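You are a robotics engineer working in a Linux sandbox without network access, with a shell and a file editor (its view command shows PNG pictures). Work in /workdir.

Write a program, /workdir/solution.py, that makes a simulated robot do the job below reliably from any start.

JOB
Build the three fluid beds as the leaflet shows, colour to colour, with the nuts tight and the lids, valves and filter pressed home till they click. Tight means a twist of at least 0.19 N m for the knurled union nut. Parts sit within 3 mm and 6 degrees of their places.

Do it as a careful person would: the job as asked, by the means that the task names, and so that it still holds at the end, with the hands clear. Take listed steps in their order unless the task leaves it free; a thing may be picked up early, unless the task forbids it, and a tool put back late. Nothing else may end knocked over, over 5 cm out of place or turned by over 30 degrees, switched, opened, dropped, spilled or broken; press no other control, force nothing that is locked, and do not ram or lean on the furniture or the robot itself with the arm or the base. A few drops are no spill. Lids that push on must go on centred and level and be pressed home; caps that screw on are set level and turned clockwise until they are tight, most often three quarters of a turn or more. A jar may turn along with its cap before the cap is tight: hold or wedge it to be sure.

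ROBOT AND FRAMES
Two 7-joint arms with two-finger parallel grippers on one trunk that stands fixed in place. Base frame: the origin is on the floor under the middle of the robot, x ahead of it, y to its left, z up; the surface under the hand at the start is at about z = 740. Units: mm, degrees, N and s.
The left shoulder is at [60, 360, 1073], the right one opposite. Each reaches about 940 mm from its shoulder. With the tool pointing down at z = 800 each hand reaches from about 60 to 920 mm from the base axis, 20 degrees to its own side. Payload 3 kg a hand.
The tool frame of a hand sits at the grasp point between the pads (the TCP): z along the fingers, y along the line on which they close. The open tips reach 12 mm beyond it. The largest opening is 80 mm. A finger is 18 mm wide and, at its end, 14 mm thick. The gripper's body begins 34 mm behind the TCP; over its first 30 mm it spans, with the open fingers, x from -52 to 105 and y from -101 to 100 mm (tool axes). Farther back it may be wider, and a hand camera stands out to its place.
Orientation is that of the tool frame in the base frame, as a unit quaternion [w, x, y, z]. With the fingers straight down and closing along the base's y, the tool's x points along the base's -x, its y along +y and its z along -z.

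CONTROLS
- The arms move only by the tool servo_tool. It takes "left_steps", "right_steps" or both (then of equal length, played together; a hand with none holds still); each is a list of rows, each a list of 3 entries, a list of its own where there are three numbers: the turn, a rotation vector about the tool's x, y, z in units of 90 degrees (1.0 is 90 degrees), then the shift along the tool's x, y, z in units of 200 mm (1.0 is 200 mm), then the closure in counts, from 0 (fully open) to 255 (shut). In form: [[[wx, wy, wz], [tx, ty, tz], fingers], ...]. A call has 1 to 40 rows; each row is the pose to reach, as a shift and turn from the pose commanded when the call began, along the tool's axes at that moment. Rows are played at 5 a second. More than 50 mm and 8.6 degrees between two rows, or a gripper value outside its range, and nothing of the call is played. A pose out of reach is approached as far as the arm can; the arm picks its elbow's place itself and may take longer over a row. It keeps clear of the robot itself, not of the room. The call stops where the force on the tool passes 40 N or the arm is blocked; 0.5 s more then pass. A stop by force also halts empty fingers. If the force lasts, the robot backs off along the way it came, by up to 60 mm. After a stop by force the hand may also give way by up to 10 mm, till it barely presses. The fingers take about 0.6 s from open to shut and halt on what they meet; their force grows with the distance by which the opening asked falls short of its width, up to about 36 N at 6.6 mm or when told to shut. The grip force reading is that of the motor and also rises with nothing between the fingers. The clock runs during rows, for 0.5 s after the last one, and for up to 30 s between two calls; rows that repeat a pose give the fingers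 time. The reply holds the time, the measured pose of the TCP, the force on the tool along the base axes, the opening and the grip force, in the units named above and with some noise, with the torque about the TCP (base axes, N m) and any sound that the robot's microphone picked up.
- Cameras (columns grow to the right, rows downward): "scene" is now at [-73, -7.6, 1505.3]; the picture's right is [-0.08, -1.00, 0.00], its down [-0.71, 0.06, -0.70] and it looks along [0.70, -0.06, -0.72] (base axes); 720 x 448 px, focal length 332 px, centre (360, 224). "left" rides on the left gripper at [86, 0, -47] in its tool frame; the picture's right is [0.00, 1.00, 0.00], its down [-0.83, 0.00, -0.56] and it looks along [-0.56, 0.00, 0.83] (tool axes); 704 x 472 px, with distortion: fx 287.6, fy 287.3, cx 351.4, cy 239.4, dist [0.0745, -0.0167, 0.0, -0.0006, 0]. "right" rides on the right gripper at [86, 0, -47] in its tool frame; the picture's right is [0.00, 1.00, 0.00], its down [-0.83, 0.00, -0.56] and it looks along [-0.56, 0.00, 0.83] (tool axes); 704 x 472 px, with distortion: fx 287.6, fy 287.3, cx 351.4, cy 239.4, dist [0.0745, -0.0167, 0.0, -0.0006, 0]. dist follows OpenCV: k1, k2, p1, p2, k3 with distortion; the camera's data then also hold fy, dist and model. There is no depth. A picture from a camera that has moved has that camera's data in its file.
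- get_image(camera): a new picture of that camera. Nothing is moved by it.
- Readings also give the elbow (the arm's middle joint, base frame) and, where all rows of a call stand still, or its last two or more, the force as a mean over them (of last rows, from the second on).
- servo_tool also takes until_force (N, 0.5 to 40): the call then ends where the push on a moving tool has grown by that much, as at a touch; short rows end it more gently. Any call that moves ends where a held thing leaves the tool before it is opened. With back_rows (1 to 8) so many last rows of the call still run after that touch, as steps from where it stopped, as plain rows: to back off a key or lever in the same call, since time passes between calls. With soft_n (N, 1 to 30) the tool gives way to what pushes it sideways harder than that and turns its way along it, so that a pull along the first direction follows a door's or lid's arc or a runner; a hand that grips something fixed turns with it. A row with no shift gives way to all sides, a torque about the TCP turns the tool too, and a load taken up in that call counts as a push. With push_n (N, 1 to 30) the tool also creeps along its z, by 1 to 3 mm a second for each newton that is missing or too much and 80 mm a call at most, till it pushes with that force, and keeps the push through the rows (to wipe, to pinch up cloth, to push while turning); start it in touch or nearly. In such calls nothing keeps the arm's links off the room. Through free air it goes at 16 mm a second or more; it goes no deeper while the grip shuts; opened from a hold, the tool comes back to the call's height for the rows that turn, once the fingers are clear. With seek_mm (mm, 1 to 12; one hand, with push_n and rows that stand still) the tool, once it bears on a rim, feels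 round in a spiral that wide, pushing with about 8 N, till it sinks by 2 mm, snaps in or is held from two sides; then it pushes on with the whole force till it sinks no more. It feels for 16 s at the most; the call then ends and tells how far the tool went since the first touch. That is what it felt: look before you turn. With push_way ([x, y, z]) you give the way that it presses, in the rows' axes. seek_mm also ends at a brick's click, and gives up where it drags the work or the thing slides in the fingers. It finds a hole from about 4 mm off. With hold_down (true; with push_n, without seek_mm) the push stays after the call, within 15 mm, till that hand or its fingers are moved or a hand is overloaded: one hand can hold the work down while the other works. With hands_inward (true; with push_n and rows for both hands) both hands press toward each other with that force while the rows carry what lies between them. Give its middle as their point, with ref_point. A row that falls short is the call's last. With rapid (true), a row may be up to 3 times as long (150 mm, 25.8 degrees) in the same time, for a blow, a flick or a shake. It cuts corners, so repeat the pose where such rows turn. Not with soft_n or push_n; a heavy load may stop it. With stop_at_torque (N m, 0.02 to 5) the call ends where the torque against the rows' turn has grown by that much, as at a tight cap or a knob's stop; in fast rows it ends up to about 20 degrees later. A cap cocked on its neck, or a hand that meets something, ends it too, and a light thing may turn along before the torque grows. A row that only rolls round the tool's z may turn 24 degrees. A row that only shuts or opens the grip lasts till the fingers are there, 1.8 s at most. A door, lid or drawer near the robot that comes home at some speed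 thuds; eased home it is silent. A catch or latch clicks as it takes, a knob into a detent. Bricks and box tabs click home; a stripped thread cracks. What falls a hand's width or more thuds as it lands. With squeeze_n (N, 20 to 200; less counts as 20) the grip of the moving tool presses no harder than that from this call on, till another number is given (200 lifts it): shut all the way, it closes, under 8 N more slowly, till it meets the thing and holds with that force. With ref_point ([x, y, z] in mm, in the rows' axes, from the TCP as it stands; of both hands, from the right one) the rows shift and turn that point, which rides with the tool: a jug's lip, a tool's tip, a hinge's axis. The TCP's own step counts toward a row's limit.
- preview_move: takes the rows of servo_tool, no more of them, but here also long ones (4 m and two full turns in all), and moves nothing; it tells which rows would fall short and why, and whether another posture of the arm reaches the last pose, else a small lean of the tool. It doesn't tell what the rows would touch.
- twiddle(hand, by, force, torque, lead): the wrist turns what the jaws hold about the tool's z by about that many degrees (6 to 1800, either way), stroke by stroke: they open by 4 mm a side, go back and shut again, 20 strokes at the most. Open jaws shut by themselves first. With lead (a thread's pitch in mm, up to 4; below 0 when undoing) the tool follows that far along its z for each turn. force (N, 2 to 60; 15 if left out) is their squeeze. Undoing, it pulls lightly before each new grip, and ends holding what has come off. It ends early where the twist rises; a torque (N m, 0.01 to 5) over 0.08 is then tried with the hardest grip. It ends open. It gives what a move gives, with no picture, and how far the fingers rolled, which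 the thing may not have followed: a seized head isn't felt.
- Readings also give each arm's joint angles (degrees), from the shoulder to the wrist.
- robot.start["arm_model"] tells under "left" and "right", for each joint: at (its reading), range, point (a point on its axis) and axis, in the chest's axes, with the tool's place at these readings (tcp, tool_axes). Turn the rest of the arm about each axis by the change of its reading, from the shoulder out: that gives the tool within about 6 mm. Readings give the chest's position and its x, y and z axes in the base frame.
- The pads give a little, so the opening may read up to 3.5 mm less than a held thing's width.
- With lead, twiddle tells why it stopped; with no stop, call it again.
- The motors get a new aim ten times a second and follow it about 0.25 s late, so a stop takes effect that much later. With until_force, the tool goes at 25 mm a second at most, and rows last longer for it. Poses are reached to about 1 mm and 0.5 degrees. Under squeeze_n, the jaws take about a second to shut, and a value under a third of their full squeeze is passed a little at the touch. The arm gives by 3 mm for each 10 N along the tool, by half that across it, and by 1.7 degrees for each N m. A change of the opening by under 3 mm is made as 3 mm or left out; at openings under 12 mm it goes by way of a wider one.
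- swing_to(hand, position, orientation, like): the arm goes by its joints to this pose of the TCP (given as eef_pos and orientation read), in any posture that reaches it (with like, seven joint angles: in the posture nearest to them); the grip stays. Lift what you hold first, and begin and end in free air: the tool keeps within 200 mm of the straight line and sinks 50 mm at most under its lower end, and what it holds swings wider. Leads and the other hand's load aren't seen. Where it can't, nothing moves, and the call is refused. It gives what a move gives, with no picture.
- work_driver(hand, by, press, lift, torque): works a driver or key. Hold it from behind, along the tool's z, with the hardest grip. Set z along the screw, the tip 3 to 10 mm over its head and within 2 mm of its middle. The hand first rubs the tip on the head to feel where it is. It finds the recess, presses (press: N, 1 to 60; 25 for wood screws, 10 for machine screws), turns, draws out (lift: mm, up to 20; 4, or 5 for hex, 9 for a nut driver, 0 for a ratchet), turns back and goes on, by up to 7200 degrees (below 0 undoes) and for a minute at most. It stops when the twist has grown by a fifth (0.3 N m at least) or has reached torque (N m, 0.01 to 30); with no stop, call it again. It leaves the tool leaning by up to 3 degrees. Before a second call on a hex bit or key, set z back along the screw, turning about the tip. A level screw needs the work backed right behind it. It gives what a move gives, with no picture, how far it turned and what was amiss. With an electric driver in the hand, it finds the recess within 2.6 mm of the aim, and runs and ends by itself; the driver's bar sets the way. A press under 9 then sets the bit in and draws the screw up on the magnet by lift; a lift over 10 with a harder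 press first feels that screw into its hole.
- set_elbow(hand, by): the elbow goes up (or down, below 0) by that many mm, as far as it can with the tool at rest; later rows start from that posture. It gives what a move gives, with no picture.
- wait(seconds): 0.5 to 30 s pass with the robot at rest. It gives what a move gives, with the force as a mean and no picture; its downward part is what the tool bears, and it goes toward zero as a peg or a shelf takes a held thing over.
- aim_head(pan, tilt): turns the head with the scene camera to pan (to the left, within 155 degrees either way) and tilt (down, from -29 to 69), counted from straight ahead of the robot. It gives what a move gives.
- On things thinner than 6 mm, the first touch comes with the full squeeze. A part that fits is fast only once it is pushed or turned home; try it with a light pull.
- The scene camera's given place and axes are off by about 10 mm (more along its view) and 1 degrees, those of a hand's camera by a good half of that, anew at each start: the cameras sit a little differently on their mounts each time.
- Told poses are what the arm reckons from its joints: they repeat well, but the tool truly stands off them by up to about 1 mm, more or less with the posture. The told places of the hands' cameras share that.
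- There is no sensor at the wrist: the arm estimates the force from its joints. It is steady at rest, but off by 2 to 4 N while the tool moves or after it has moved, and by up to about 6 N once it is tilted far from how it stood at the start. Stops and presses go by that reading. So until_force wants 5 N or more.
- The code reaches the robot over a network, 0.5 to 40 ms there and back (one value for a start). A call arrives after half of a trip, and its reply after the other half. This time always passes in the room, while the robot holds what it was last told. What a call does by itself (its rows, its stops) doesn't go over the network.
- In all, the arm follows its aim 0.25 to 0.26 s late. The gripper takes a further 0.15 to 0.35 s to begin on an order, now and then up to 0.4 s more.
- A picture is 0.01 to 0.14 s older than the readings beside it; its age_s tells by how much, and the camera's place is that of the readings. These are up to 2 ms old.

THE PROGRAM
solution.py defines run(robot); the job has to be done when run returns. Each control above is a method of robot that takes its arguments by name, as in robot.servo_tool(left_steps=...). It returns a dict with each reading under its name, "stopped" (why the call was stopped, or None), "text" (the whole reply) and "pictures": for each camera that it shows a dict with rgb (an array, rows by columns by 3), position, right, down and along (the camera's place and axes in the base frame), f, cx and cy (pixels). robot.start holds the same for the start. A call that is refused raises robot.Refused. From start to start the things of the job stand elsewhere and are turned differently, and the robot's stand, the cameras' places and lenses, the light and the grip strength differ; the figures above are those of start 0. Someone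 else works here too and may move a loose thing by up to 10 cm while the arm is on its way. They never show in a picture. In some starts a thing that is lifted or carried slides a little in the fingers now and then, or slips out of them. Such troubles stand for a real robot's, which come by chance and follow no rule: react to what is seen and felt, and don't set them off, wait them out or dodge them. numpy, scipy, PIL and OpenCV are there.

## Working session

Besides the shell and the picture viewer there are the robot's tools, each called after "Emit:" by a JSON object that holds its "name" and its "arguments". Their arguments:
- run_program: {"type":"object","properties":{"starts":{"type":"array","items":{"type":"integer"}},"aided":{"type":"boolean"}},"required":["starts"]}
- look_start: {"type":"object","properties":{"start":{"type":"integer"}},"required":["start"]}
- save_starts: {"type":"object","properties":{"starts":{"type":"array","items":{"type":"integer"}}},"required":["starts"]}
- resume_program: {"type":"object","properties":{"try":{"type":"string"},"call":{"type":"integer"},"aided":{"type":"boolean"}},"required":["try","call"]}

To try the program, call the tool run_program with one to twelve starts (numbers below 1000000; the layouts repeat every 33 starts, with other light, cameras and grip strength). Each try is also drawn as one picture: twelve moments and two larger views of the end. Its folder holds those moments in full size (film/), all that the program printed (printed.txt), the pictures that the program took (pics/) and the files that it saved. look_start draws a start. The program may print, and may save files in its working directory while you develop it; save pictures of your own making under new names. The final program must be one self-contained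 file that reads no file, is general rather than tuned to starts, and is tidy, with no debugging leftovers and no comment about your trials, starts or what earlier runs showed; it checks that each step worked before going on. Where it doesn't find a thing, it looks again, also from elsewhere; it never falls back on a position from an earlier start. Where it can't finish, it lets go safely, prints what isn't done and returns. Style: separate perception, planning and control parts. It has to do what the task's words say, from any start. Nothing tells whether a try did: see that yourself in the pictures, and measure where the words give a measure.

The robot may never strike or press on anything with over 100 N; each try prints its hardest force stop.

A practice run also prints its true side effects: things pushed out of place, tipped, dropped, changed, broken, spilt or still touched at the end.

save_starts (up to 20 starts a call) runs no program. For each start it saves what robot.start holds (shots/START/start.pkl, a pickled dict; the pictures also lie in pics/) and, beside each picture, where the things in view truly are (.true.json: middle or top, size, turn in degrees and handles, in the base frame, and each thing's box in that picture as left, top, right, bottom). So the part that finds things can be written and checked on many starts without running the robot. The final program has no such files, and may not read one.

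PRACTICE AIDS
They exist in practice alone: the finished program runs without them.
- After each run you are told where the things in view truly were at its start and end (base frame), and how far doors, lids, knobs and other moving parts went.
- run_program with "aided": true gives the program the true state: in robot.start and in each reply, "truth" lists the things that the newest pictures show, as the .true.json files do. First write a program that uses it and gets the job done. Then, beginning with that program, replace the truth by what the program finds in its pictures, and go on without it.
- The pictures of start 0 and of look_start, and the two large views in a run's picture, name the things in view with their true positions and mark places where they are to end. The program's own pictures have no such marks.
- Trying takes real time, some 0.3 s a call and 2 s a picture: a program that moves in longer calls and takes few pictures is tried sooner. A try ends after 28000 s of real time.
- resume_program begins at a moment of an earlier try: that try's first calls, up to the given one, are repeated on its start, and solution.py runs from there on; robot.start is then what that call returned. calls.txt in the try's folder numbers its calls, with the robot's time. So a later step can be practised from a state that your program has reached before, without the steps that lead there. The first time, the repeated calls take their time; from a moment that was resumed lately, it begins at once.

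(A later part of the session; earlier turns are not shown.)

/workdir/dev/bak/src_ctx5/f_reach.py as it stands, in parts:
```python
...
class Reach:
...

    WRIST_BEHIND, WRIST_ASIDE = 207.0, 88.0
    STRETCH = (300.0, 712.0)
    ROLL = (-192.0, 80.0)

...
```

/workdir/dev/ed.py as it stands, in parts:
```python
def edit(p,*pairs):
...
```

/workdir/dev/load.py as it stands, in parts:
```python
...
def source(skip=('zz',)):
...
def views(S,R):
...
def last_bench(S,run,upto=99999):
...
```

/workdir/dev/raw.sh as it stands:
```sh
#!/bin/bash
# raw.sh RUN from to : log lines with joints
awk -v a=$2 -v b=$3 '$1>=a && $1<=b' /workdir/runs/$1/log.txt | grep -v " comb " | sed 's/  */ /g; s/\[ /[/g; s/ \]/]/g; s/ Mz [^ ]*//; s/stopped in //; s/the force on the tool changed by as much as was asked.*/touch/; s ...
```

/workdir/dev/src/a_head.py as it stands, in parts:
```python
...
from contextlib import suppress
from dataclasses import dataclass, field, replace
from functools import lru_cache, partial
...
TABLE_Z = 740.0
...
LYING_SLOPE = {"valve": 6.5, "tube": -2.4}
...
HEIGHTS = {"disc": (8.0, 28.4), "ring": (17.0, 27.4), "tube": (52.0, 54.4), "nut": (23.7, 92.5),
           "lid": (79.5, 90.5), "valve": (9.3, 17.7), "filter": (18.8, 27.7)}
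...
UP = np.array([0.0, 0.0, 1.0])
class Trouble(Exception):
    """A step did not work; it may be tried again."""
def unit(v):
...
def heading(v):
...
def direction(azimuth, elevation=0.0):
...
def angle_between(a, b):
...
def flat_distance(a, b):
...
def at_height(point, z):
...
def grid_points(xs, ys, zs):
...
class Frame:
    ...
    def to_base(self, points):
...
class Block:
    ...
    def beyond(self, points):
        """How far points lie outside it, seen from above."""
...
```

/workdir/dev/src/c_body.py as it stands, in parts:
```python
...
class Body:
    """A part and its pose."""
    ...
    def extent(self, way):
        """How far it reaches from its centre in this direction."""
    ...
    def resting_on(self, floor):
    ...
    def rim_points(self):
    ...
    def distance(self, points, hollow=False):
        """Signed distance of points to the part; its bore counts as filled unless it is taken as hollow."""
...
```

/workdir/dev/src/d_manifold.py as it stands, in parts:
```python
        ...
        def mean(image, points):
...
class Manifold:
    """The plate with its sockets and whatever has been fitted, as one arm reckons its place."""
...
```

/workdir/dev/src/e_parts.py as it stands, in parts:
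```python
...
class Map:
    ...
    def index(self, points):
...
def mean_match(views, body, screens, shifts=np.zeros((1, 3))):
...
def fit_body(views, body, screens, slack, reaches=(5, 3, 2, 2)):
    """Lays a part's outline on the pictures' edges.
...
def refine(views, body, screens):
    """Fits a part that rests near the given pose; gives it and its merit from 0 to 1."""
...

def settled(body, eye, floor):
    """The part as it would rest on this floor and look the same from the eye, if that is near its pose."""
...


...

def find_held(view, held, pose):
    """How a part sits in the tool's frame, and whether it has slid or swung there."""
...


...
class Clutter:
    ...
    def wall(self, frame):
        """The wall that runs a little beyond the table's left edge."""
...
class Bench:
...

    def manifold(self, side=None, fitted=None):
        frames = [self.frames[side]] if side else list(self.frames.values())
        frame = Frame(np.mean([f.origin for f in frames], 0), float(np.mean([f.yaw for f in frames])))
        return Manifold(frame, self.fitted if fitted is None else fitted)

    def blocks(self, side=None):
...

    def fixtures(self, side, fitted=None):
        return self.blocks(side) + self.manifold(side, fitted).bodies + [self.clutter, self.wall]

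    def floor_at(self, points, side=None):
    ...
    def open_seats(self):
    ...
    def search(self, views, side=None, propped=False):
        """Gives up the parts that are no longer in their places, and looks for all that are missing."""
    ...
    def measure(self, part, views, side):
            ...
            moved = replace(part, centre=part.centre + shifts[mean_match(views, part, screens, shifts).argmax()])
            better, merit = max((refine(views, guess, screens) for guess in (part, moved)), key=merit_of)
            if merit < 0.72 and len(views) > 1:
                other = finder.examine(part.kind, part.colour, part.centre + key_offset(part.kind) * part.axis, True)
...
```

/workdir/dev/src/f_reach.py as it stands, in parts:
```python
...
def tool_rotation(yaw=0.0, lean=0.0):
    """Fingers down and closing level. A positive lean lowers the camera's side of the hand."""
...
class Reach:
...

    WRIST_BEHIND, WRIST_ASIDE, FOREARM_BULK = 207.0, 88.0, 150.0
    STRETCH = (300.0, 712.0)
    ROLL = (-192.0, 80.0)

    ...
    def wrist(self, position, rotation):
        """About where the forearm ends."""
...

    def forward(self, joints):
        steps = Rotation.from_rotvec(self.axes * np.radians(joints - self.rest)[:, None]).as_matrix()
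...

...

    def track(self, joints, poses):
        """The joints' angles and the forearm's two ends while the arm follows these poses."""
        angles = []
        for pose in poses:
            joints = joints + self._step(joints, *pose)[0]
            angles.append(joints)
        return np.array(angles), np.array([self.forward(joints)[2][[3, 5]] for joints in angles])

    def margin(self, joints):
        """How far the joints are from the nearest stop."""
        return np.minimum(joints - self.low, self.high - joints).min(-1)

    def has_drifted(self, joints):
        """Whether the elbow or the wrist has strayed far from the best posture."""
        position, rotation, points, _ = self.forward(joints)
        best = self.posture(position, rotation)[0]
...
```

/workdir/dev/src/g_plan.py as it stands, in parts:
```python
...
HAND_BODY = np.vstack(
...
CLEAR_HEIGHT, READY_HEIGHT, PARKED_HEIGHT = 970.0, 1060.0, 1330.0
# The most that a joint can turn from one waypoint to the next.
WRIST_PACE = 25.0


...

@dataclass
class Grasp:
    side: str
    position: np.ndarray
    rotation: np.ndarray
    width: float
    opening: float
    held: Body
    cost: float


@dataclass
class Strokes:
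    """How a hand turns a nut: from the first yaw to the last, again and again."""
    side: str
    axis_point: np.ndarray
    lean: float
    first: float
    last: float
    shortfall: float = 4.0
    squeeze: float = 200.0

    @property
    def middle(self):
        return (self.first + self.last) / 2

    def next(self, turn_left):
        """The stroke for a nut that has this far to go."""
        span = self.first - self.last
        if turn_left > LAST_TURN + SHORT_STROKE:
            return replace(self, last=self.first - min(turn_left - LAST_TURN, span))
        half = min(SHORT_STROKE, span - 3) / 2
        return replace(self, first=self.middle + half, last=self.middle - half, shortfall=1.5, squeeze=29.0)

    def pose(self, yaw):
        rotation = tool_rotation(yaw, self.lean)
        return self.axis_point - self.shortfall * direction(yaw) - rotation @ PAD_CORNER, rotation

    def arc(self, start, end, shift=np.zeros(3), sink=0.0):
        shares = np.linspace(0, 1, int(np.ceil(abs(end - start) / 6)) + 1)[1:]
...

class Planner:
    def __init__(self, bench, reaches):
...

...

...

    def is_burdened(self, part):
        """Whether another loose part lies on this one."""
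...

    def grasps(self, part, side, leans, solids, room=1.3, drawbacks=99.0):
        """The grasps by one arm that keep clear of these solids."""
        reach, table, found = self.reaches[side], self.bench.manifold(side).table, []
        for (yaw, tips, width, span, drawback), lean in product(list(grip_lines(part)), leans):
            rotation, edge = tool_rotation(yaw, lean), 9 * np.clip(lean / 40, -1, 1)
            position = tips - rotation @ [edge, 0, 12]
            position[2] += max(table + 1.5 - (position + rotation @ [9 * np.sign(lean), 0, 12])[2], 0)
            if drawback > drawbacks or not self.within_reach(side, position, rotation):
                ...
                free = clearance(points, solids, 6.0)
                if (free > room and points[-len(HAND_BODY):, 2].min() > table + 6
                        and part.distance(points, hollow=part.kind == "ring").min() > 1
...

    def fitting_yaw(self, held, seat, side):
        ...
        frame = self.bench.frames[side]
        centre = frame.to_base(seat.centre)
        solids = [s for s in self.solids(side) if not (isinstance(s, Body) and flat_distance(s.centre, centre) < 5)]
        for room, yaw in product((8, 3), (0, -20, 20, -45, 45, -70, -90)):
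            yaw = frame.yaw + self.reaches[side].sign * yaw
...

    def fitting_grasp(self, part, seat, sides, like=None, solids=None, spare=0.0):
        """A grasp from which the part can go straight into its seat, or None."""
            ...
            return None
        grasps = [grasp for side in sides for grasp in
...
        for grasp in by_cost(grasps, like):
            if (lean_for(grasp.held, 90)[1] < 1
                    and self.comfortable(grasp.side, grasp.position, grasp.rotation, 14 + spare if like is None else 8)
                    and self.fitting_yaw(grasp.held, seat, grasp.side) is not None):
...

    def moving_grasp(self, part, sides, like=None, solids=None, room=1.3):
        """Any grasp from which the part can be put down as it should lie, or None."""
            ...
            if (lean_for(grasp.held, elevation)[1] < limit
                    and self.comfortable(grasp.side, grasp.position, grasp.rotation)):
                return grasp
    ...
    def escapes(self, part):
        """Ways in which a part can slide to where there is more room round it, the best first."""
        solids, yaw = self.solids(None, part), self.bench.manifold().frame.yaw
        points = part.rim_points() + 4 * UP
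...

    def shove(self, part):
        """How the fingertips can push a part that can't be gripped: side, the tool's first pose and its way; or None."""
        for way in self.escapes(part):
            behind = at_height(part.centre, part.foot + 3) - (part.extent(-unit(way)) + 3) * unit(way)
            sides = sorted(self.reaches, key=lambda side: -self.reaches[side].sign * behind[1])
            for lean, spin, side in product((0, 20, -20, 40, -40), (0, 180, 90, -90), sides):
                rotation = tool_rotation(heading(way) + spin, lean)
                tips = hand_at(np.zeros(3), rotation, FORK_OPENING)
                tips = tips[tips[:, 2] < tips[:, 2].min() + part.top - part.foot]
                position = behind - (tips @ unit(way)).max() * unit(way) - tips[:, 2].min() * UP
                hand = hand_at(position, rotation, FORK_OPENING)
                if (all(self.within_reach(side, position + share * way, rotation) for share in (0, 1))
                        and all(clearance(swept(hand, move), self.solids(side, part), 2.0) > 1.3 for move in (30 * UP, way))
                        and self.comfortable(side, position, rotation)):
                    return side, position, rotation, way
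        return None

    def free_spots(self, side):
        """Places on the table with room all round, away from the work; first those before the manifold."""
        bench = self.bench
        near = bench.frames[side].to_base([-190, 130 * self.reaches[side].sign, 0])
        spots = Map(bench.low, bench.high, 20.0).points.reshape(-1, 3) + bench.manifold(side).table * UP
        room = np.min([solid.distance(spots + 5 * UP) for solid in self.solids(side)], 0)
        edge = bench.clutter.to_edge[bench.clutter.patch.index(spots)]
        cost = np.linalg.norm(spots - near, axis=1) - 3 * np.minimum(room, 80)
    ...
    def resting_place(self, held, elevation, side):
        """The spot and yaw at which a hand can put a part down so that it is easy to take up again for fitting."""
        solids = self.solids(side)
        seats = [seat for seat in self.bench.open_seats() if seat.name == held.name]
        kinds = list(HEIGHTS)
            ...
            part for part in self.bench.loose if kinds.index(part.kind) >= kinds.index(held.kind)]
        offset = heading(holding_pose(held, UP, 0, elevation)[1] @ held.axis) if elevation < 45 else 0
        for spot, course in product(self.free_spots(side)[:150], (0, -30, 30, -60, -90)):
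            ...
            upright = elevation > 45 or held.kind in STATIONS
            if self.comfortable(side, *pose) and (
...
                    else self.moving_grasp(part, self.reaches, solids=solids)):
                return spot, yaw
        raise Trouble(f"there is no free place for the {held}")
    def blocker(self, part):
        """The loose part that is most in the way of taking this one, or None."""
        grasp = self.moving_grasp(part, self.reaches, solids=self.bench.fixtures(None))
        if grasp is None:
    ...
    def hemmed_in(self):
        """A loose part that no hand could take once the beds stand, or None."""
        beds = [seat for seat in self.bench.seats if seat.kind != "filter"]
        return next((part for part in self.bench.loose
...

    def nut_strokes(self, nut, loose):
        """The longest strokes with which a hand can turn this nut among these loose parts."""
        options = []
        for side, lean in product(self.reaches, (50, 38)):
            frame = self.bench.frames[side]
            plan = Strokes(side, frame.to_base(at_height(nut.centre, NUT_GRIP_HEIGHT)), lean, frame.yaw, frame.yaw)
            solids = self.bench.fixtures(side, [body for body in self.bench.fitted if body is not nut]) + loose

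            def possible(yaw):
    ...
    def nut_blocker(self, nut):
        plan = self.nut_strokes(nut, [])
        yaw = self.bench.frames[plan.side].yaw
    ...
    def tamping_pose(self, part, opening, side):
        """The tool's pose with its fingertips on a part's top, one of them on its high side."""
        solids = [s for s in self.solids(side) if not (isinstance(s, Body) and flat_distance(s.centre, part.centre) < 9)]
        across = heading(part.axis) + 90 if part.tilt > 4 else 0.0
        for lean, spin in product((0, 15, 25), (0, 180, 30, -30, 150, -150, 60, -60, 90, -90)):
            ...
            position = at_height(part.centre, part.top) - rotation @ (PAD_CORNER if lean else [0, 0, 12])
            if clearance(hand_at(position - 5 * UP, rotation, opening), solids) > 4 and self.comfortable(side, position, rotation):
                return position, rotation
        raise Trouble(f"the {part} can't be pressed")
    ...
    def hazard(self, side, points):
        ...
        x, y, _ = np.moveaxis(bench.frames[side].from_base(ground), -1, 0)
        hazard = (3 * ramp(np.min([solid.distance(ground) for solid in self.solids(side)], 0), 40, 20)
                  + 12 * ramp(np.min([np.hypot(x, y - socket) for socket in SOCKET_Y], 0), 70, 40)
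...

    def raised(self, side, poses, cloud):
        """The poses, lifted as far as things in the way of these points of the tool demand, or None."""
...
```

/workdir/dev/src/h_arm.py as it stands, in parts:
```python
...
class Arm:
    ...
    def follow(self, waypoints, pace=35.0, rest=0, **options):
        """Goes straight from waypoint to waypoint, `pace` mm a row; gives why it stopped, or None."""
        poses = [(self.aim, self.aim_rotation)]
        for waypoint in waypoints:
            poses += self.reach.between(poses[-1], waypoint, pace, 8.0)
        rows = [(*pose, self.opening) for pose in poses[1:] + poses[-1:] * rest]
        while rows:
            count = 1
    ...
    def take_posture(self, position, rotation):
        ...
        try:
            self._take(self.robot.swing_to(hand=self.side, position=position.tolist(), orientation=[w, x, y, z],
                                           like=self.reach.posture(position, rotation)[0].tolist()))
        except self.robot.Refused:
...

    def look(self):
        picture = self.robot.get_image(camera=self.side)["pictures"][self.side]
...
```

```bash
cd /workdir/dev; cat > /tmp/t.py <<'E'
import pickle,numpy as np
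np.set_printoptions(precision=2,suppress=True,linewidth=170)
R=pickle.load(open('/tmp/seat.pkl','rb'))
for p in (True,False):
  L=[]
  for f,kk,pp,t,F in R:
    if kk=='nut' and pp==p:
        b=F[(F[:,4]*(F[:,2]+.6)*np.r_[1.12,np.ones(6)]).argmax()]; L.append((b[3]+.5*b[2],f,t,b))
  L.sort(key=lambda x:x[0])
  for l in (L[:7] if p else L[-3:]): print(p,'%.2f'%l[0],*l[1:])
for k in ('tube','nut','lid'): print(k,max((F[:,3]+.5*F[:,2]).max() for f,kk,pp,t,F in R if kk==k and not pp), max(F[:,3].max() for f,kk,pp,t,F in R if kk==k and not pp))
E
python /tmp/t.py; grep -B1 " twist" ../runs/028_start1/log.txt | grep servo | tail -5 | sed 's/  */ /g' | cut -c1-150;  ./raw.sh 028_start11 1030 1042 | cut -c1-10 >/dev/null; awk '$1>=1028 && $1<=1040' ../runs/028_start11/log.txt | sed 's/  */ /g; s/ q \[[^]]*\]//' | cut -c1-130; awk '$1>=879 && $1<=892' ../runs/028_start10/log.txt | sed 's/  */ /g; s/ q \[[^]]*\]//' | cut -c1-130
```

```text
True 0.40 028_start11/v0433.pkl None [ 1.3   0.69 -0.25  0.53  0.31]
True 0.54 028_start11/v0437.pkl None [0.79 1.36 0.   0.54 0.34]
True 0.56 028_start11/v0435.pkl None [2.69 3.85 0.07 0.52 0.31]
True 0.77 028_start10/v0902.pkl 7.300000000000001 [7.32 1.24 0.24 0.65 0.46]
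True 0.81 028_start11/v1063.pkl 0.3000000000000007 [-0.25  0.74  0.11  0.76  0.46]
True 0.82 028_start11/v1081.pkl 0.3000000000000007 [-0.25  0.51  0.08  0.78  0.47]
True 0.82 028_start11/v1160.pkl 0.3000000000000007 [-0.22  0.57  0.09  0.78  0.47]
False 0.59 028_start11/v0350.pkl 0.0 [2.31 0.89 0.05 0.57 0.31]
False 0.59 028_start10/v0245.pkl 0.0 [1.41 0.42 0.01 0.59 0.33]
False 0.62 026_start2/v0255.pkl 0.0 [2.06 0.67 0.02 0.61 0.33]
tube 0.4753191166309586 0.6452991452991453
nut 0.6235947004689124 0.6260162601626016
lid 0.6081108541575803 0.6041666666666666
1021 1733 . servo l 3 stop_at [ 611.6 -111.7 797.3] F [ 0.4 4.3 -0.7] Mz 0.16 w 57.6 q [ 95 75 -56 100 23 9 62] 
1024 1737 . servo l 3 stop_at [ 611.5 -111.9 797.4] F [ 3.3 1.7 -0.6] Mz 0.21 w 57.4 q [ 95 75 -56 100 23 9 62] 
1027 1742 . servo l 3 stop_at [ 609.3 -112.2 797.3] F [1.9 1.6 1.5] Mz 0.01 w 57.0 q [ 95 75 -56 101 23 9 63] STOP stopped in row 3 (left hand): the t
1030 1747 . servo l 3 stop_at [ 606.9 -112.8 797.3] F [ 0.7 0.5 -0.1] Mz 0.18 w 55.7 q [ 96 75 -56 101 23 10 63] STOP stopped in row 3 (left hand): th
1033 1751 . servo l 3 stop_at [ 607.5 -112.5 796.9] F [0.3 1.1 1. ] Mz 0.09 w 56.1 q [ 96 75 -56 101 23 10 63] STOP stopped in row 3 (left hand): the 
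1028 1764 . servo l 2 stop_at [659.6 36.2 797.4] F [-1.5 -0.6 3.3] Mz 0.42 w 57.0 
1028 1764 twist 0.32 
1029 1766 . servo l 3 [660. 33.1 797.5] F [-0.5 0.4 -0.4] Mz -0.13 w 66.0 
1030 1768 . servo l 2 [660.1 33.5 797.4] F [-0.2 1.6 -0.9] Mz -0.14 w 57.0 
1031 1769 . servo l 2 stop_at [658.1 36.1 797.4] F [-1.3 0.1 0.5] Mz 0.03 w 56.0 STOP stopped in row 2 (left hand): the torque gre
1031 1769 twist 0.50 
1032 1771 . servo l 3 [661.1 33.9 795.6] F [-2. -1.1 0.3] Mz 0.09 w 66.0 
1033 1773 . servo l 2 [661.2 33.7 795.6] F [-1.9 -1.1 0.3] Mz 0.07 w 57.2 
1034 1774 . servo l 2 stop_at [658.3 36.1 795.4] F [-3.5 -2. 0.7] Mz 0.44 w 56.0 
1034 1774 twist 0.40 
1035 1776 . servo l 3 [661. 34. 795.5] F [0.2 0.1 0.3] Mz 0.08 w 66.0 
1036 1778 . servo l 2 [660.9 33.6 795.5] F [-0.1 0.5 1.1] Mz 0.12 w 57.2 
1037 1779 . servo l 2 stop_at [657.2 36.2 795.5] F [-4.7 -0.9 -0.2] Mz 0.41 w 55.8 
1037 1779 twist 0.32 
1038 1780 . servo l 3 [659.9 33. 796.7] F [-0.7 0.2 1.4] Mz -0.12 w 65.8 
1039 1782 . servo l 2 [660. 33.3 796.8] F [-2. -0.2 0.3] Mz 0.0 w 57.2 
1040 1784 . servo l 2 stop_at [656.7 36. 796.4] F [-2.3 -1.6 1.3] Mz 0.21 w 55.5 STOP stopped in row 2 (left hand): the torque gre
1040 1784 twist 0.50 
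 879 1449 . servo l 7 stop_at [ 607.7 -108.1 796. ] F [-0.6 -0.3 0.9] Mz -0.47 w 55.2 
 879 1449 twist 0.07 
 880 1452 . servo l 8 [ 610.3 -119. 796.4] F [-2. 2.9 0.7] Mz -0.65 w 66.2 
 881 1453 . servo l 2 [ 610.4 -120.3 796.4] F [-1.1 0.3 0.2] Mz -0.77 w 55.8 
 882 1455 . servo l 7 stop_at [ 607.7 -108.3 796.1] F [-1.7 -0.1 -0.3] Mz -0.29 w 55.8 
 882 1455 twist 0.50 
 883 1457 . servo l 6 [ 610.8 -115. 796.4] F [-1.4 3.3 -1.5] Mz -0.47 w 65.8 
 884 1459 . servo l 2 [ 610.9 -115.9 796.7] F [-1. 3.3 -1.3] Mz -0.53 w 56.9 
 885 1460 . servo l 3 stop_at [ 610.1 -111.8 796.2] F [-2.2 3.2 0.4] Mz -0.37 w 56.9 
 885 1460 twist 0.16 
 886 1462 . servo l 4 [ 611.4 -115.2 796.7] F [-1.2 3.5 -1.7] Mz -0.63 w 65.9 
 887 1464 . servo l 2 [ 611.3 -115.7 796.7] F [-1.1 3.5 -1.7] Mz -0.65 w 57.3 
 888 1465 . servo l 3 stop_at [ 610.6 -112. 796.6] F [ 1.8 -1.3 0.2] Mz -0.47 w 57.3 
 888 1465 twist 0.27 
 889 1467 . servo l 4 [ 611.8 -115.6 796.1] F [-1.4 3. -1. ] Mz -0.58 w 66.3 
 890 1469 . servo l 2 [ 610.9 -115.9 796.3] F [-1. 3.3 -1.1] Mz -0.71 w 56.6 
 891 1470 . servo l 3 stop_at [ 609.8 -112.1 796.2] F [-1.9 -0.6 -0.9] Mz -0.36 w 56.6 
 891 1470 twist 0.41 
 892 1472 . servo l 6 [ 610.2 -119.8 797.1] F [-1.1 4.3 -0.2] Mz -0.62 w 65.7 
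```

```bash
cd /workdir/dev; cat > t_nut.py <<'E'
import re,glob,sys,pickle,numpy as np
for run in sorted(glob.glob(f'/workdir/runs/{sys.argv[1]}')):
    L=open(run+'/log.txt').read().split('\n'); S=[]; w=None; ends=[]
    for l in L:
        if ' tighten nut' in l: S.append([]); ends.append(l.split()[0])
        m=re.search(r' w ([\d.]+) q',l)
        if m and S:
            if 'stop_at' in l: S[-1].append(w-float(m[1]))
            w=float(m[1])
    Y={}
    for f in sorted(glob.glob(run+'/v*.pkl')):
        r=pickle.load(open(f,'rb'))
        for t in r['truth']:
            if 'nut' in t['name'] and 790<t['centre'][2]<803 and r['tag']=='inspect': 
                y=Y.setdefault(round(t['centre'][1]/5)*5,[]); e=(t['yaw'],t['centre'][2])
                if not y or y[-1]!=e: y.append(e)
    print(run[14:],{k:[int((v[0][0]-a+180)%360-180) for a,z in v[1:]][-4:] for k,v in Y.items()})
    for e,s in zip(ends,S):
        if len(s)>3: print('  ',e,len(s),'free max',np.round(np.sort(s[:-7])[-3:],1),'last',np.round(s[-7:],1))
E
python t_nut.py '028_*'
```

```text
028_start0 {80: [0], -15: [0], -110: [-3]}
   407 39 free max [0.8 0.9 0.9] last [0.1 0.  0.  0.  0.  0.6 1.5]
   553 110 free max [0.2 0.3 0.4] last [0.1 0.  0.  0.3 0.8 0.  0.8]
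   940 39 free max [0.4 0.5 0.7] last [0.1 0.  0.  0.  0.7 0.1 0.5]
028_start1 {80: [0], -15: [0], -110: [0]}
   431 35 free max [0.7 0.7 0.9] last [0.  0.  0.  0.  0.  1.3 0. ]
   552 109 free max [0.9 1.3 1.3] last [0.2 0.2 0.  0.  0.4 0.3 0.2]
   927 34 free max [0.3 0.4 0.4] last [0.  0.  0.  0.  0.2 1.7 1.3]
028_start10 {80: [-3], -15: [-1], -110: [-166, -159]}
   416 34 free max [0.3 0.4 0.6] last [0.1 0.  0.  0.4 2.1 2.1 1. ]
   527 99 free max [1.  1.1 1.6] last [ 0.3 -0.1  0.3  1.   1.6  1.2  0.8]
   872 7 free max [] last [0.  0.  0.  0.  0.  0.1 0. ]
   902 20 free max [0.4 0.5 0.6] last [0.4 0.  0.  0.6 0.  0.2 0. ]
028_start11 {130: [124, -1], 35: [-1, 0, -1, 0], -60: []}
   517 15 free max [0.2 0.2 0.5] last [0.3 0.  0.  0.  0.  0.2 0. ]
   580 25 free max [0.2 0.2 0.5] last [0.  0.  0.  0.  0.  0.3 1.7]
   664 120 free max [1.2 1.5 1.5] last [0.5 0.  0.  1.  1.2 1.4 1.7]
   1081 5 free max [] last [1.5 1.2 0.8 1.7 1.5]
028_start12 {180: [0], 85: [0], -10: [-2]}
   373 37 free max [0.6 0.8 0.8] last [0.  0.  0.  0.  0.6 0.  1. ]
   493 104 free max [0.3 0.3 0.3] last [0.  0.  0.  0.  0.3 0.2 0. ]
   832 40 free max [0.3 0.5 0.5] last [0.  0.3 0.  1.  0.8 0.5 1. ]
028_start9 {130: [-2], 35: [-2], -60: [-2]}
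   469 40 free max [0.3 0.3 0.6] last [0.  0.  0.  1.2 0.  0.6 0.3]
   606 117 free max [1.2 1.5 1.8] last [0.3 0.  0.  0.3 1.2 0.9 0.3]
   988 39 free max [0.3 0.6 0.6] last [ 0.   0.   0.   0.   0.  -0.3 -0.3]
```

```bash
cd /workdir/dev; for n in $(grep "TROUBLE.*missed" ../runs/028_start10/log.txt | awk '{print $1}'); do ./raw.sh 028_start10 $((n-8)) $((n+14)) | grep -vE "look |measure|find_m|grip |look_r| fit " | awk -v n=$n '!/ \. / || ($1>n-4 && $1<n-1)' | cut -c1-125; echo; done; n=$(grep "TROUBLE.*pushed" ../runs/028_start11/log.txt | awk '{print $1}');  ./raw.sh 028_start11 $((n-45)) $((n+22)) | grep -vE "look |measure|find_m|grip |look_r| fit " | awk -v n=$n '!/ \. / || ($1>n-4 && $1<n)' | cut -c1-125
```

```text
272 -> orange tube [935.6 -317.7 772.1] t0 h0 true [937.0, -318.0, 771.0] tilt 0 err [-1.4 0.3 1.1]
275 . servo r 2 [934.6 -318.1 795.8] F [1.3 0.5 0.2] w 39.2 q [-12 78 26 51 4 19 -47] 
276 . servo r 3 until_f [934.2 -318.7 826.7] F [1.4 2. -1.2] w 33.7 q [-13 73 26 56 4 19 -46] STOP row 3 (right hand): the he
278 TROUBLE the fingers missed the orange tube
285 set_aside orange tube [938.5 -322.9 771.8] t1 h-160
285 take orange tube [938.5 -322.9 771.8] t1 h-160 
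287 -> orange tube [938.1 -323.3 772.1] t0 h0 true [939.0, -324.0, 771.0] tilt 0 err [-0.9 0.7 1.1]
290 -> orange tube [937.7 -323.3 772.1] t0 h0 true [939.0, -324.0, 771.0] tilt 0 err [-1.3 0.7 1.1]

385 . servo r 2 [850.6 -320.3 765.5] F [-0.6 0. -0.8] w 57.6 q [1 74 4 44 -4 62 -26] 
386 . servo r 3 until_f [851.2 -319.9 794.5] F [0. -1.1 -1.2] w 46.3 q [1 70 4 47 -4 63 -26] STOP row 3 (right hand): the hel
388 TROUBLE the fingers missed the nut
395 take nut [849.4 -301.4 750.1] t2 h-156 
397 -> nut [849.2 -301.4 750.6] t0 h0 true [850.0, -302.0, 749.0] tilt 0 err [-0.8 0.6 1.6]
400 -> nut [849.4 -301.3 750.6] t0 h0 true [850.0, -302.0, 749.0] tilt 0 err [-0.6 0.7 1.6]

180 held ring [5.7 -18.5 13.4] t160 h180 left yaw -30 lean 20 open 19
180 put_down 90.0
185 take ring [457.6 195.4 744.] t0 h-99 
188 -> ring [455.6 196. 743.9] t0 h0 true [456.0, 195.0, 744.0] tilt 0 err [-0.4 1. -0.1]
191 -> ring [455.4 195.7 743.9] t0 h0 true [456.0, 195.0, 744.0] tilt 0 err [-0.6 0.7 -0.1]
197 held ring [0.1 -18.5 12.4] t180 h180 left yaw -45 lean 0 open 19
197 insert ring [0. 0. 17.] t0 h0
197 line_up ring [0. 0. 17.] t0 h0
199 TROUBLE the left arm was stopped: row 13 (left hand): the held thing left the tool
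199 check ring [0. 0. 17.] t0 h0
199 inspect ring [0. 0. 17.] t0 h0
205 TROUBLE the ring is not in its seat
212 set_aside ring [649.9 55.9 785.6] t45 h143
218 -> ring [649.1 55.4 786.6] t45 h143 true [651.0, 56.0, 786.0] tilt 45 err [-1.9 -0.6 0.6]
218 untangle 
218 push ring [649.1 55.4 786.6] t45 h143 left [747.5 -41.9 785.2] [[-0.7 0.7 0.2]
220 . servo l 14 [747.9 -41.8 815.2] F [-2.3 -0.2 1.] w 7.8 q [16 58 18 77 -16 29 -8] 
221 . servo l 11 until_f [747.5 -41.8 785.1] F [0.5 -0.5 0.] w 7.8 q [17 61 17 75 -17 27 -8] 
222 . servo l 10 until_f [715.8 -10.2 785.5] F [-0.3 -0.9 0.3] w 7.8 q [14 54 17 89 -18 20 -7] 
223 TROUBLE the ring had to be pushed along
230 set_aside ring [642.2 63. 783.4] t36 h138
230 take ring [642.2 63. 783.4] t36 h138 
232 -> ring [642.1 63.2 784.1] t35 h139 true [643.0, 63.0, 783.0] tilt 36 err [-0.9 0.2 1.1]
235 -> ring [641.4 63.7 784.2] t36 h139 true [643.0, 63.0, 783.0] tilt 36 err [-1.6 0.7 1.2]
241 held ring [-0.6 -18.5 12.6] t144 h-0 left yaw -41 lean 0 open 19
241 put_down 90.0
```

```bash
cd /workdir/dev; cat > /tmp/t.py <<'E'
import sys; sys.path.insert(0,'/workdir/dev')
from load import *
import re
S=source(); D=[]
for run in sorted(glob.glob('/workdir/runs/02[68]_*')):
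    run=run[14:]
    try: B,P,RE=last_bench(S,run)
    except Exception: continue
    fr=B.manifold().frame; beds=[S.Body('lid',fr.to_base([0,y,79.5])) for y in S.SOCKET_Y]+[S.Body('tube',fr.to_base([0,y,52])) for y in S.SOCKET_Y]
    for l in open(f'/workdir/runs/{run}/log.txt'):
        if ' . servo' in l and 'until_f' in l or 'forearm on' in l and ' . ' in l:
            side='left' if 'servo l' in l else 'right'; q=np.array(re.search(r' q \[([^]]*)\]',l)[1].split(),float); r=RE[side]
            t,R,p,a=r.forward(q); sk=np.array([p[5]+s*(p[3]-p[5])-k*r.sign*a[5] for s in (0,.1,.2,.35) for k in (0,38,75)])
            w=r.wrist(t,R); D.append((np.sqrt(1-R[2,2]**2),min(b.distance(w[None])[0] for b in beds),min(b.distance(sk).min() for b in beds),w[2]-740,sk[:,2].min()-740,'forearm' in l,p[5][1]))
D=np.array(D); print(D[D[:,5]>0].round(2))
for lo,hi in((0,.1),(.1,.3),(.3,.45),(.45,.62),(.62,1)):
    d=D[(D[:,0]>=lo)&(D[:,0]<hi)]; e=d[d[:,1]<200]
    print(lo,len(d),len(e),'sphere-capsule',np.percentile(e[:,1]-e[:,2],[5,50,95,100]) if len(e) else '','min capsule',d[:,2].min().round(),'table',d[:,3].min().round(),d[:,4].min().round())
E
timeout 400 python /tmp/t.py
```

```text
[[  0.51 283.91 237.84 205.12 205.64   1.   467.12]
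 [  0.5  280.09 235.51 211.32 214.09   1.   445.45]
 [  0.5  285.67 242.93 216.96 218.63   1.   440.39]
 [  0.52  70.94  54.36 185.36 166.04   1.   107.56]
 [  0.74  60.4   61.95 152.82 133.15   1.   197.12]
 [  0.74  59.89  62.67 152.42 132.32   1.   197.12]
 [  0.74  60.93  63.45 167.89 151.73   1.   153.28]
 [  0.64  72.36  54.81 186.78 157.58   1.    71.09]
 [  0.67  84.08  59.11 164.19 161.28   1.   182.82]
 [  0.72  69.68  50.01 184.09 155.87   1.   -40.1 ]
 [  0.64  74.53  47.5  186.02 156.28   1.   -74.06]
 [  0.63  53.66  47.   166.85 142.32   1.    69.  ]
 [  0.72  78.95  50.5  168.91 130.98   1.   173.42]
 [  0.51  67.12  48.25 182.91 162.22   1.    84.1 ]]
0 502 197 sphere-capsule [-0.49  1.28 37.66 52.17] min capsule 102.0 table 215.0 215.0
0.1 16 1 sphere-capsule [19.78 19.78 19.78 19.78] min capsule 84.0 table 206.0 199.0
0.3 26 11 sphere-capsule [ 1.7  17.65 46.05 48.14] min capsule 56.0 table 179.0 169.0
0.45 58 25 sphere-capsule [-1.75 -0.2  52.76 66.14] min capsule 48.0 table 159.0 141.0
0.62 154 126 sphere-capsule [-18.97  -5.15  29.42  69.77] min capsule 47.0 table 101.0 81.0/tmp/t.py:14: RuntimeWarning: invalid value encountered in sqrt
  w=r.wrist(t,R); D.append((np.sqrt(1-R[2,2]**2),min(b.distance(w[None])[0] for b in beds),min(b.distance(sk).min() for b in beds),w[2]-740,sk[:,2].min()-740,'forearm' in l,p[5][1]))
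```

```bash
cd /workdir/dev; cat > /tmp/e.py <<'E'
import sys; sys.path.insert(0,'/workdir/dev')
from ed import edit
edit('a_head.py',('from dataclasses','from copy import copy\nfrom dataclasses'))
edit('f_reach.py',
('''    WRIST_BEHIND, WRIST_ASIDE, FOREARM_BULK = 207.0, 88.0, 150.0
''','''    WRIST_BEHIND, WRIST_ASIDE = 207.0, 88.0
    FOREARM_RADIUS, FOREARM_BULGE = 65.0, 78.0
'''),
(('    def track(self','    def margin'),'''    def track(self, joints, poses):
        """The joints' angles while the arm follows these poses."""
        angles = []
        for pose in poses:
            joints = joints + self._step(joints, *pose)[0]
            angles.append(joints)
        return np.array(angles)

    def forearm(self, joints):
        """Points along the middle of the forearm, which bulges to its inner side."""
        _, _, points, axes = self.forward(joints)
        along, aside, _ = grid_points([0, 0.1, 0.25, 0.5, 1], [0, 0.5, 1], [0]).T[..., None]
        return points[5] + along * (points[3] - points[5]) - aside * self.sign * self.FOREARM_BULGE * axes[5]

'''),
('''    def forward(self''','''    def through(self, stops, pace, spin):
        """Poses from the first stop on through all the others."""
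        return [pose for leg in zip(stops, stops[1:]) for pose in self.between(*leg, pace, spin)]

    def forward(self'''))
edit('h_arm.py',
('''        poses = [(self.aim, self.aim_rotation)]
        for waypoint in waypoints:
            poses += self.reach.between(poses[-1], waypoint, pace, 8.0)
        rows = [(*pose, self.opening) for pose in poses[1:] + poses[-1:] * rest]
''','''        poses = self.reach.through([(self.aim, self.aim_rotation), *waypoints], pace, 8.0)
        rows = [(*pose, self.opening) for pose in poses + poses[-1:] * rest]
'''),
(('''        try:
            self._take(self.robot.swing_to''','    def look(self'),'''        self._rearrange(self.robot.swing_to, position=position.tolist(), orientation=[w, x, y, z],
                        like=self.reach.posture(position, rotation)[0].tolist())

    def raise_elbow(self):
        self._rearrange(self.robot.set_elbow, by=200.0)

    def _rearrange(self, control, **arguments):
        """A move by the joints; where it is refused, the arm stays as it is."""
        with suppress(self.robot.Refused):
            reply = control(hand=self.side, **arguments)
            self._take(reply)
            self._aim_at_reading()
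            if reply["stopped"]:
                raise Trouble(f"the {self.side} arm was stopped: {reply['stopped']}")

'''))
edit('e_parts.py',
(('def settled(body','def find_held'),'''def at_rest(body, eye, floor):
    """The part as it would rest freely on this floor and look most alike from the eye."""
    lying = direction(heading(body.axis), LYING_SLOPE.get(body.kind, 0.0))
    resting = replace(body, axis=max((UP, -UP, lying), key=lambda axis: axis @ body.axis)).resting_on(floor)
    rise, sight = resting.centre[2] - body.centre[2], eye - body.centre
    return replace(resting, centre=body.centre + sight * rise / sight[2])


def settled(body, eye, floor):
    """The part at rest, if that is near its pose."""
    resting = at_rest(body, eye, floor)
    near = angle_between(resting.axis, body.axis) < 8 and -3 < resting.centre[2] - body.centre[2] < 6
    return resting if near else body.resting_on(max(floor, body.foot))


def best_fit(view, guesses, screens, slack):
    """Fits guesses at a part's pose to one close view, in favour of the first; None if the part isn't there."""
    fits = []
    for guess in guesses:
        body, clarity, misses = fit_body([view], guess, screens, slack, (8, 6, 4, 3, 2, 2))
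        match, on_edges = mean_match([view], body, screens)[0], np.mean((clarity > 0) & (misses < 1))
        if on_edges > 0.35 and on_edges + match > 0.74:
            favour = 1.12 if guess is guesses[0] else 1.0
            fits.append((body, favour * np.mean(clarity * np.exp(-misses ** 2)) * (match + 0.5)))
    return max(fits, key=merit_of, default=(None, 0))[0]


'''),
('''    def manifold(self, side=None, fitted=None):''','''    def manifold(self, side=None):'''),
('''Manifold(frame, self.fitted if fitted is None else fitted)''','''Manifold(frame, self.fitted)'''),
('''    def fixtures(self, side, fitted=None):
        return self.blocks(side) + self.manifold(side, fitted).bodies + [self.clutter, self.wall]
''','''    def solids(self, side=None, but=None):
        loose = [part for part in self.loose if part is not but]
        return self.blocks(side) + self.manifold(side).bodies + [self.clutter, self.wall] + loose
'''),
('''            better, merit = max((refine(views, guess, screens) for guess in (part, moved)), key=merit_of)
''','''            guesses = part, moved, at_rest(moved, views[-1].place, finder.floor_at(moved.centre))
            better, merit = max((refine(views, guess, screens) for guess in guesses), key=merit_of)
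'''))
edit('g_plan.py',
(('class Planner:','    def is_burdened'),'''@dataclass
class Planner:
    bench: Bench
    reaches: dict
    shunned: list = field(default_factory=list)

    def supposing(self, loose, fitted=None):
        """A planner for the bench with other parts on it."""
        bench = copy(self.bench)
        bench.loose, bench.fitted = loose, bench.fitted if fitted is None else fitted
        return replace(self, bench=bench)

    def solids_round(self, side, place):
        """All solids but those that are stacked at this place."""
        return [solid for solid in self.bench.solids(side)
                if not (isinstance(solid, Body) and flat_distance(solid.centre, place) < 9)]

    def shun(self, side, position, rotation):
        """Keeps later plans away from a pose that the arm didn't get to."""
        self.shunned.append((side, position, rotation))

    def within_reach(self, side, position, rotation, spare=0.0):
        reach = self.reaches[side]
        to_wall = self.bench.wall.beyond(reach.wrist(position, rotation)) - reach.FOREARM_RADIUS - reach.FOREARM_BULGE
        return reach.allows(position, rotation, spare) and reach.sign * position[1] > -330 and to_wall > 32 + spare

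    def comfortable(self, side, position, rotation, spare=0.0):
        """Whether the arm can hold a pose with its joints off their stops and its wrist off all things."""
        reach, manifold = self.reaches[side], self.bench.manifold(side)
        if not self.within_reach(side, position, rotation) or any(
                arm == side and flat_distance(position, place) < 25 and np.trace(rotation.T @ turned) > 2.9
                for arm, place, turned in self.shunned):
            return False
        wrist, slant = reach.wrist(position, rotation), np.hypot(*rotation[:2, 2])
        tall = [body for body in manifold.bodies + self.bench.loose if body.top > manifold.table + 45]
        return (wrist[2] > manifold.table + 95 and clearance(wrist[None], tall, 250) > 80 + (80 + 8 * spare) * slant
                and (slant < 0.44 or reach.posture(position, rotation)[1] > 8 + spare))

'''),
('''    def grasps(self, part, side, leans, solids, room=1.3, drawbacks=99.0):
        """The grasps by one arm that keep clear of these solids."""
        reach, table, found = self.reaches[side], self.bench.manifold(side).table, []
''','''    def grasps(self, part, side, leans, spare, drawbacks=99.0):
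        """The grasps by one arm that keep clear of all else."""
        reach, table, found = self.reaches[side], self.bench.manifold(side).table, []
        solids = self.bench.solids(side, but=part)
'''),
('''            position = tips - rotation @ [edge, 0, 12]
''','''            position = tips - rotation @ [edge, 0, 12] - 3 * UP * (lean != 0 and part.tilt < 20)
'''),
('if (free > room and','if (free > 1.3 + spare and'),
('''        centre = frame.to_base(seat.centre)
        solids = [s for s in self.solids(side) if not (isinstance(s, Body) and flat_distance(s.centre, centre) < 5)]
''','''        solids = self.solids_round(side, frame.to_base(seat.centre))
'''),
('like=None, solids=None, spare=0.0):','like=None, spare=0.0):'),
('''        grasps = [grasp for side in sides for grasp in
                  self.grasps(part, side, [lean], solids or self.solids(side, part), 1.3 + spare, drawbacks=0.5)]
''','''        grasps = [grasp for side in sides for grasp in self.grasps(part, side, [lean], spare, drawbacks=0.5)]
'''),
('14 + spare if like is None else 8)','spare + 6 * (like is None))'),
('like=None, solids=None, room=1.3):','like=None, spare=0.0):'),
('''        grasps = [grasp for side in sides
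                  for grasp in self.grasps(part, side, leans, solids or self.solids(side, part), room)]
''','''        grasps = [grasp for side in sides for grasp in self.grasps(part, side, leans, spare)]
'''),
('''                    and self.comfortable(grasp.side, grasp.position, grasp.rotation)):''','''                    and self.comfortable(grasp.side, grasp.position, grasp.rotation, spare)):'''),
('solids, yaw = self.solids(None, part),','solids, yaw = self.bench.solids(but=part),'),
(('    def shove(self','    def free_spots'),'''    def shove(self, part):
        """How the fingertips can push a part along: the side, the tool's first pose and its way; or None."""
        solids = self.bench.solids(but=part)
        for way in self.escapes(part):
            behind = at_height(part.centre, part.foot + 3) - (part.extent(-unit(way)) + 3) * unit(way)
            sides = sorted(self.reaches, key=lambda side: -self.reaches[side].sign * behind[1])
            for lean, spin, side in product((0, 20, -20, 40, -40), (0, 180, 90, -90), sides):
                rotation = tool_rotation(heading(way) + spin, lean)
                tips = hand_at(np.zeros(3), rotation, FORK_OPENING)[:-len(HAND_BODY)]
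                tips = tips[tips[:, 2] < tips[:, 2].min() + part.top - part.foot]
                position = behind - (tips @ unit(way)).max() * unit(way) - tips[:, 2].min() * UP
                hand = hand_at(position, rotation, FORK_OPENING)
                if (all(self.within_reach(side, position + share * way, rotation) for share in (0, 1))
                        and clearance(swept(hand, 30 * UP), solids + [part], 2.0) > 1.3
                        and clearance(swept(hand, way), solids, 2.0) > 1.3
                        and all(self.comfortable(side, position + share * way, rotation) for share in (0, 1))):
                    return side, position, rotation, way
        return None

'''),
('for solid in self.solids(side)], 0)\n        edge','for solid in bench.solids(side)], 0)\n        edge'),
(('''        solids = self.solids(side)
        seats = [seat''','        offset = heading('),'''        bench, solids, steps = self.bench, self.bench.solids(side), list(HEIGHTS)
        seat = next(seat for seat in bench.open_seats() if seat.name == held.name)
        later = self.supposing([part for part in bench.loose if steps.index(part.kind) >= steps.index(held.kind)],
                               [body for body in bench.seats if steps.index(body.kind) <= steps.index(held.kind)])
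'''),
('''            if self.comfortable(side, *pose) and (
                    self.fitting_grasp(part, seats[0], self.reaches, solids=lasting, spare=4) if upright
                    else self.moving_grasp(part, self.reaches, solids=solids)):
''','''            if self.comfortable(side, *pose) and (later.fitting_grasp(part, seat, self.reaches, spare=4) if upright
                                                  else self.moving_grasp(part, self.reaches, spare=4)):
'''),
('self.moving_grasp(part, self.reaches, solids=self.bench.fixtures(None))','self.supposing([]).moving_grasp(part, self.reaches)'),
(('''        beds = [seat for seat''','    def nut_strokes'),'''        later = self.supposing([], [seat for seat in self.bench.seats if seat.kind != "filter"])
        return next((part for part in self.bench.loose if not later.moving_grasp(part, self.reaches, spare=3)), None)

'''),
('''    def nut_strokes(self, nut, loose):
        """The longest strokes with which a hand can turn this nut among these loose parts."""
        options = []
''','''    def nut_strokes(self, nut):
        """The longest strokes with which a hand can turn this nut."""
        without = self.supposing(self.bench.loose, [body for body in self.bench.fitted if body is not nut])
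        options = []
'''),
('''            solids = self.bench.fixtures(side, [body for body in self.bench.fitted if body is not nut]) + loose
''','''            solids = without.bench.solids(side)
'''),
('self.nut_strokes(nut, [])','self.supposing([]).nut_strokes(nut)'),
('''        solids = [s for s in self.solids(side) if not (isinstance(s, Body) and flat_distance(s.centre, part.centre) < 9)]
''','''        solids = self.solids_round(side, part.centre)
'''),
('''            if clearance(hand_at(position - 5 * UP, rotation, opening), solids) > 4 and self.comfortable(side, position, rotation):
''','''            if (clearance(hand_at(position - 5 * UP, rotation, opening), solids) > 4
                    and self.comfortable(side, position, rotation)):
'''),
('''        solids = self.solids(side)
        for more, extra''','''        solids = self.bench.solids(side)
        for more, extra'''),
('for solid in self.solids(side)], 0), 40, 20)','for solid in bench.solids(side)], 0), 40, 20)'),
(('    def raised(self',None),'''    def raised(self, side, poses, angles, cloud):
        """The poses, lifted so far that the forearm and these points of the tool pass over all things; or None."""
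        solids, reach, heights, lift = self.bench.solids(side), self.reaches[side], [], 0
        solids.remove(self.bench.wall)
        for (position, rotation), joints in zip(poses, angles):
            room = min(12.0, 1 + 0.2 * min(flat_distance(position, poses[end][0]) for end in (0, -1)))
            points, forearm = cloud @ rotation.T + position, reach.forearm(joints)
            lowest = min(points[:, 2].min(), forearm[:, 2].min() - reach.FOREARM_RADIUS)
            lift = max(lift - 16, TABLE_Z + 14 - lowest, 0)
            while (clearance(points + lift * UP, solids) < room or clearance(points + (lift - 10) * UP, solids) <= 0
                   or clearance(forearm + lift * UP, solids, 99) < reach.FOREARM_RADIUS + room):
                lift += 8
                if lift > 200:
                    return None
            heights.append(position[2] + lift)
        apart = np.abs(np.subtract.outer(range(len(poses)), range(len(poses))))
        heights = (heights - 14 * np.maximum(apart - 1, 0)).max(1)
        poses = [(at_height(position, z), rotation) for (position, rotation), z in zip(poses, heights)]
        return poses if all(reach.allows(*pose, -5) for pose in poses) else None

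    def can_follow(self, side, angles):
        """Whether the joints keep off their stops and within their pace, and the forearm off the wall."""
        reach = self.reaches[side]
        to_wall = [self.bench.wall.beyond(reach.forearm(joints)).min() - reach.FOREARM_RADIUS for joints in angles]
        to_stops = reach.margin(angles)
        return (min(to_wall) > min(WALL_ROOM, to_wall[0] - 1) and to_stops.min() > min(2, to_stops[0] - 1)
                and np.abs(np.diff(angles, axis=0)).max() < WRIST_PACE)

    def route(self, side, joints, start, goal, opening, held):
        """Waypoints by which the arm gets to a pose without touching anything, or None."""
        reach = self.reaches[side]
        cloud = np.vstack([hand_points(round(opening))] + ([held.rim_points()] if held else []))
        for stops in self.courses(side, start, goal, held is not None):
            poses = stops[:1] + reach.through(stops, 12 if held else 17, 3.9)
            if all(reach.allows(*pose, -40) for pose in poses):
                angles = reach.track(joints, reach.between(start, poses[0], 40, 8) + poses)[-len(poses):]
                if reach.margin(angles).min() > -15 and (poses := self.raised(side, poses, angles, cloud)):
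                    waypoints = poses[:-1:2] + [poses[-1], goal]
                    if self.can_follow(side, reach.track(joints, [start] + reach.through([start] + waypoints, 40, 8))):
                        return waypoints
        return None
'''),
('''# The most that a joint can turn from one waypoint to the next.
WRIST_PACE = 25.0
''','''# The most that a joint can turn from one waypoint to the next, and the room left between forearm and wall.
WRIST_PACE, WALL_ROOM = 25.0, 30.0
'''))
E
python /tmp/e.py; grep -n "self.solids(\|fixtures\|FOREARM_BULK" src/*.py t_plan.py; cat > /tmp/t.py <<'E'
import sys; sys.path.insert(0,'/workdir/dev')
from load import *
import re
S=source()
for run in sorted(glob.glob('/workdir/runs/02[1678]_*')):
    L=[l for l in open(run+'/log.txt') if 'blocked' in l and ' . ' in l and ' l ' in l]
    if not L: continue
    B,P,RE=last_bench(S,run[14:]); B.wall=B.clutter.wall(B.manifold().frame)
    for l in L:
        q=np.array(re.search(r' q \[([^]]*)\]',l)[1].split(),float); r=RE['left']; F=r.forearm(q); d=B.wall.beyond(F)
        if d.min()<200: print(run[14:],l[:4],q,'wrist',d[:3].round(),'elbow',d[-3:].round(),re.search(r'blocked \(.*?\)',l)[0])
E
timeout 300 python /tmp/t.py
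```

```text
Traceback (most recent call last):
  File "/tmp/t.py", line 11, in <module>
    if d.min()<200: print(run[14:],l[:4],q,'wrist',d[:3].round(),'elbow',d[-3:].round(),re.search(r'blocked \(.*?\)',l)[0])
                                                                                        ~~~~~~~~~~~~~~~~~~~~~~~~~~~~~~~^^^
TypeError: 'NoneType' object is not subscriptable
```

```bash
cd /workdir/dev; sed -i "s/,re.search(r'blocked.*/)/" /tmp/t.py; timeout 300 python /tmp/t.py
```

```text
021_start3  963 [ -2.  61. -18.  43.  32.  88.  56.] wrist [ 84. 120. 156.] elbow [160. 196. 232.]
021_start3  964 [ -2.  62. -18.  42.  32.  88.  57.] wrist [ 86. 122. 158.] elbow [160. 196. 232.]
021_start3  965 [ -3.  62. -17.  41.  32.  89.  57.] wrist [ 80. 116. 152.] elbow [156. 192. 227.]
021_start3  966 [ -3.  62. -17.  40.  32.  89.  57.] wrist [ 82. 118. 153.] elbow [156. 192. 227.]
021_start3  967 [ -3.  63. -17.  39.  32.  90.  58.] wrist [ 84. 119. 155.] elbow [156. 192. 228.]
021_start3  968 [ -3.  63. -16.  39.  32.  90.  58.] wrist [ 88. 124. 159.] elbow [157. 193. 229.]
021_start3  969 [ -3.  63. -16.  40.  32.  90.  58.] wrist [ 86. 122. 158.] elbow [157. 193. 229.]
021_start3  971 [ -2.  60. -17.  44.  32.  88.  57.] wrist [ 87. 123. 159.] elbow [162. 197. 233.]
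021_start3  972 [ -2.  59. -16.  46.  32.  88.  55.] wrist [ 89. 124. 160.] elbow [163. 198. 234.]
021_start5  916 [ 82. -17. -64. 140. -21.  50.  33.] wrist [294. 326. 359.] elbow [134. 166. 199.]
021_start5  917 [ 76. -18. -59. 141. -20.  51.  30.] wrist [285. 318. 351.] elbow [129. 162. 195.]
021_start8   62 [-19.  41.  16.  91. -15.  53. -18.] wrist [126. 165. 204.] elbow [132. 171. 210.]
021_start8   65 [-19.  40.  15.  93. -13.  50. -15.] wrist [121. 160. 199.] elbow [132. 171. 210.]
021_start8   68 [-18.  43.  13.  94. -13.  45. -14.] wrist [117. 156. 195.] elbow [130. 169. 208.]
021_start8   69 [-18.  43.  13.  94. -13.  45. -14.] wrist [117. 156. 195.] elbow [130. 169. 208.]
021_start8   78 [-16.  50.  11.  91. -13.  40. -14.] wrist [120. 159. 198.] elbow [132. 171. 210.]
026_start1  316 [ 22. -34. -12. 119.  -6.  94.  11.] wrist [206. 244. 283.] elbow [140. 178. 217.]
026_start4   91 [-44.  50.  36. 111.   1.  10. -66.] wrist [195. 227. 260.] elbow [139. 171. 204.]
026_start4   93 [-48.  46.  40. 121.   5.  10. -76.] wrist [216. 248. 279.] elbow [136. 167. 198.]
026_start4   95 [-52.  44.  43. 127.   3.  10. -80.] wrist [221. 253. 285.] elbow [129. 161. 193.]
026_start5  216 [ 26. -35. -14. 119.  -8.  95.  13.] wrist [211. 249. 286.] elbow [132. 170. 208.]
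026_start8  242 [ 23. -33. -12. 119.  -6.  94.  12.] wrist [218. 256. 294.] elbow [144. 182. 221.]
026_start8 1218 [ 24. -36. -14. 119.  -8.  96.  12.] wrist [198. 236. 274.] elbow [134. 172. 210.]
027_start0  242 [-29.  42.  42. 139. -71.   3.  -6.] wrist [300. 311. 321.] elbow [124. 134. 145.]
027_start0  243 [-29.  42.  42. 139. -70.   3.  -6.] wrist [300. 311. 322.] elbow [124. 135. 146.]
027_start0  244 [-29.  42.  43. 139. -70.   3.  -6.] wrist [307. 317. 327.] elbow [125. 136. 146.]
027_start10  653 [ -19.   60.   29.   85. -142.    7.  -67.] wrist [225. 205. 184.] elbow [139. 118.  98.]
027_start13  407 [ 22. -36. -16. 113.  -9. 101.   7.] wrist [160. 199. 238.] elbow [129. 168. 207.]
027_start13 1058 [ 23. -36. -15. 118.  -8.  97.  10.] wrist [180. 218. 257.] elbow [129. 167. 206.]
028_start1  355 [ 26. -34. -15. 118.  -8.  95.  13.] wrist [201. 239. 277.] elbow [129. 167. 205.]
028_start10 1185 [ 23. -36. -16. 116.  -9.  99.   9.] wrist [174. 213. 251.] elbow [133. 172. 210.]
028_start10 1281 [ 28. -34. -14. 121.  -8.  92.  16.] wrist [227. 264. 302.] elbow [132. 170. 207.]
```

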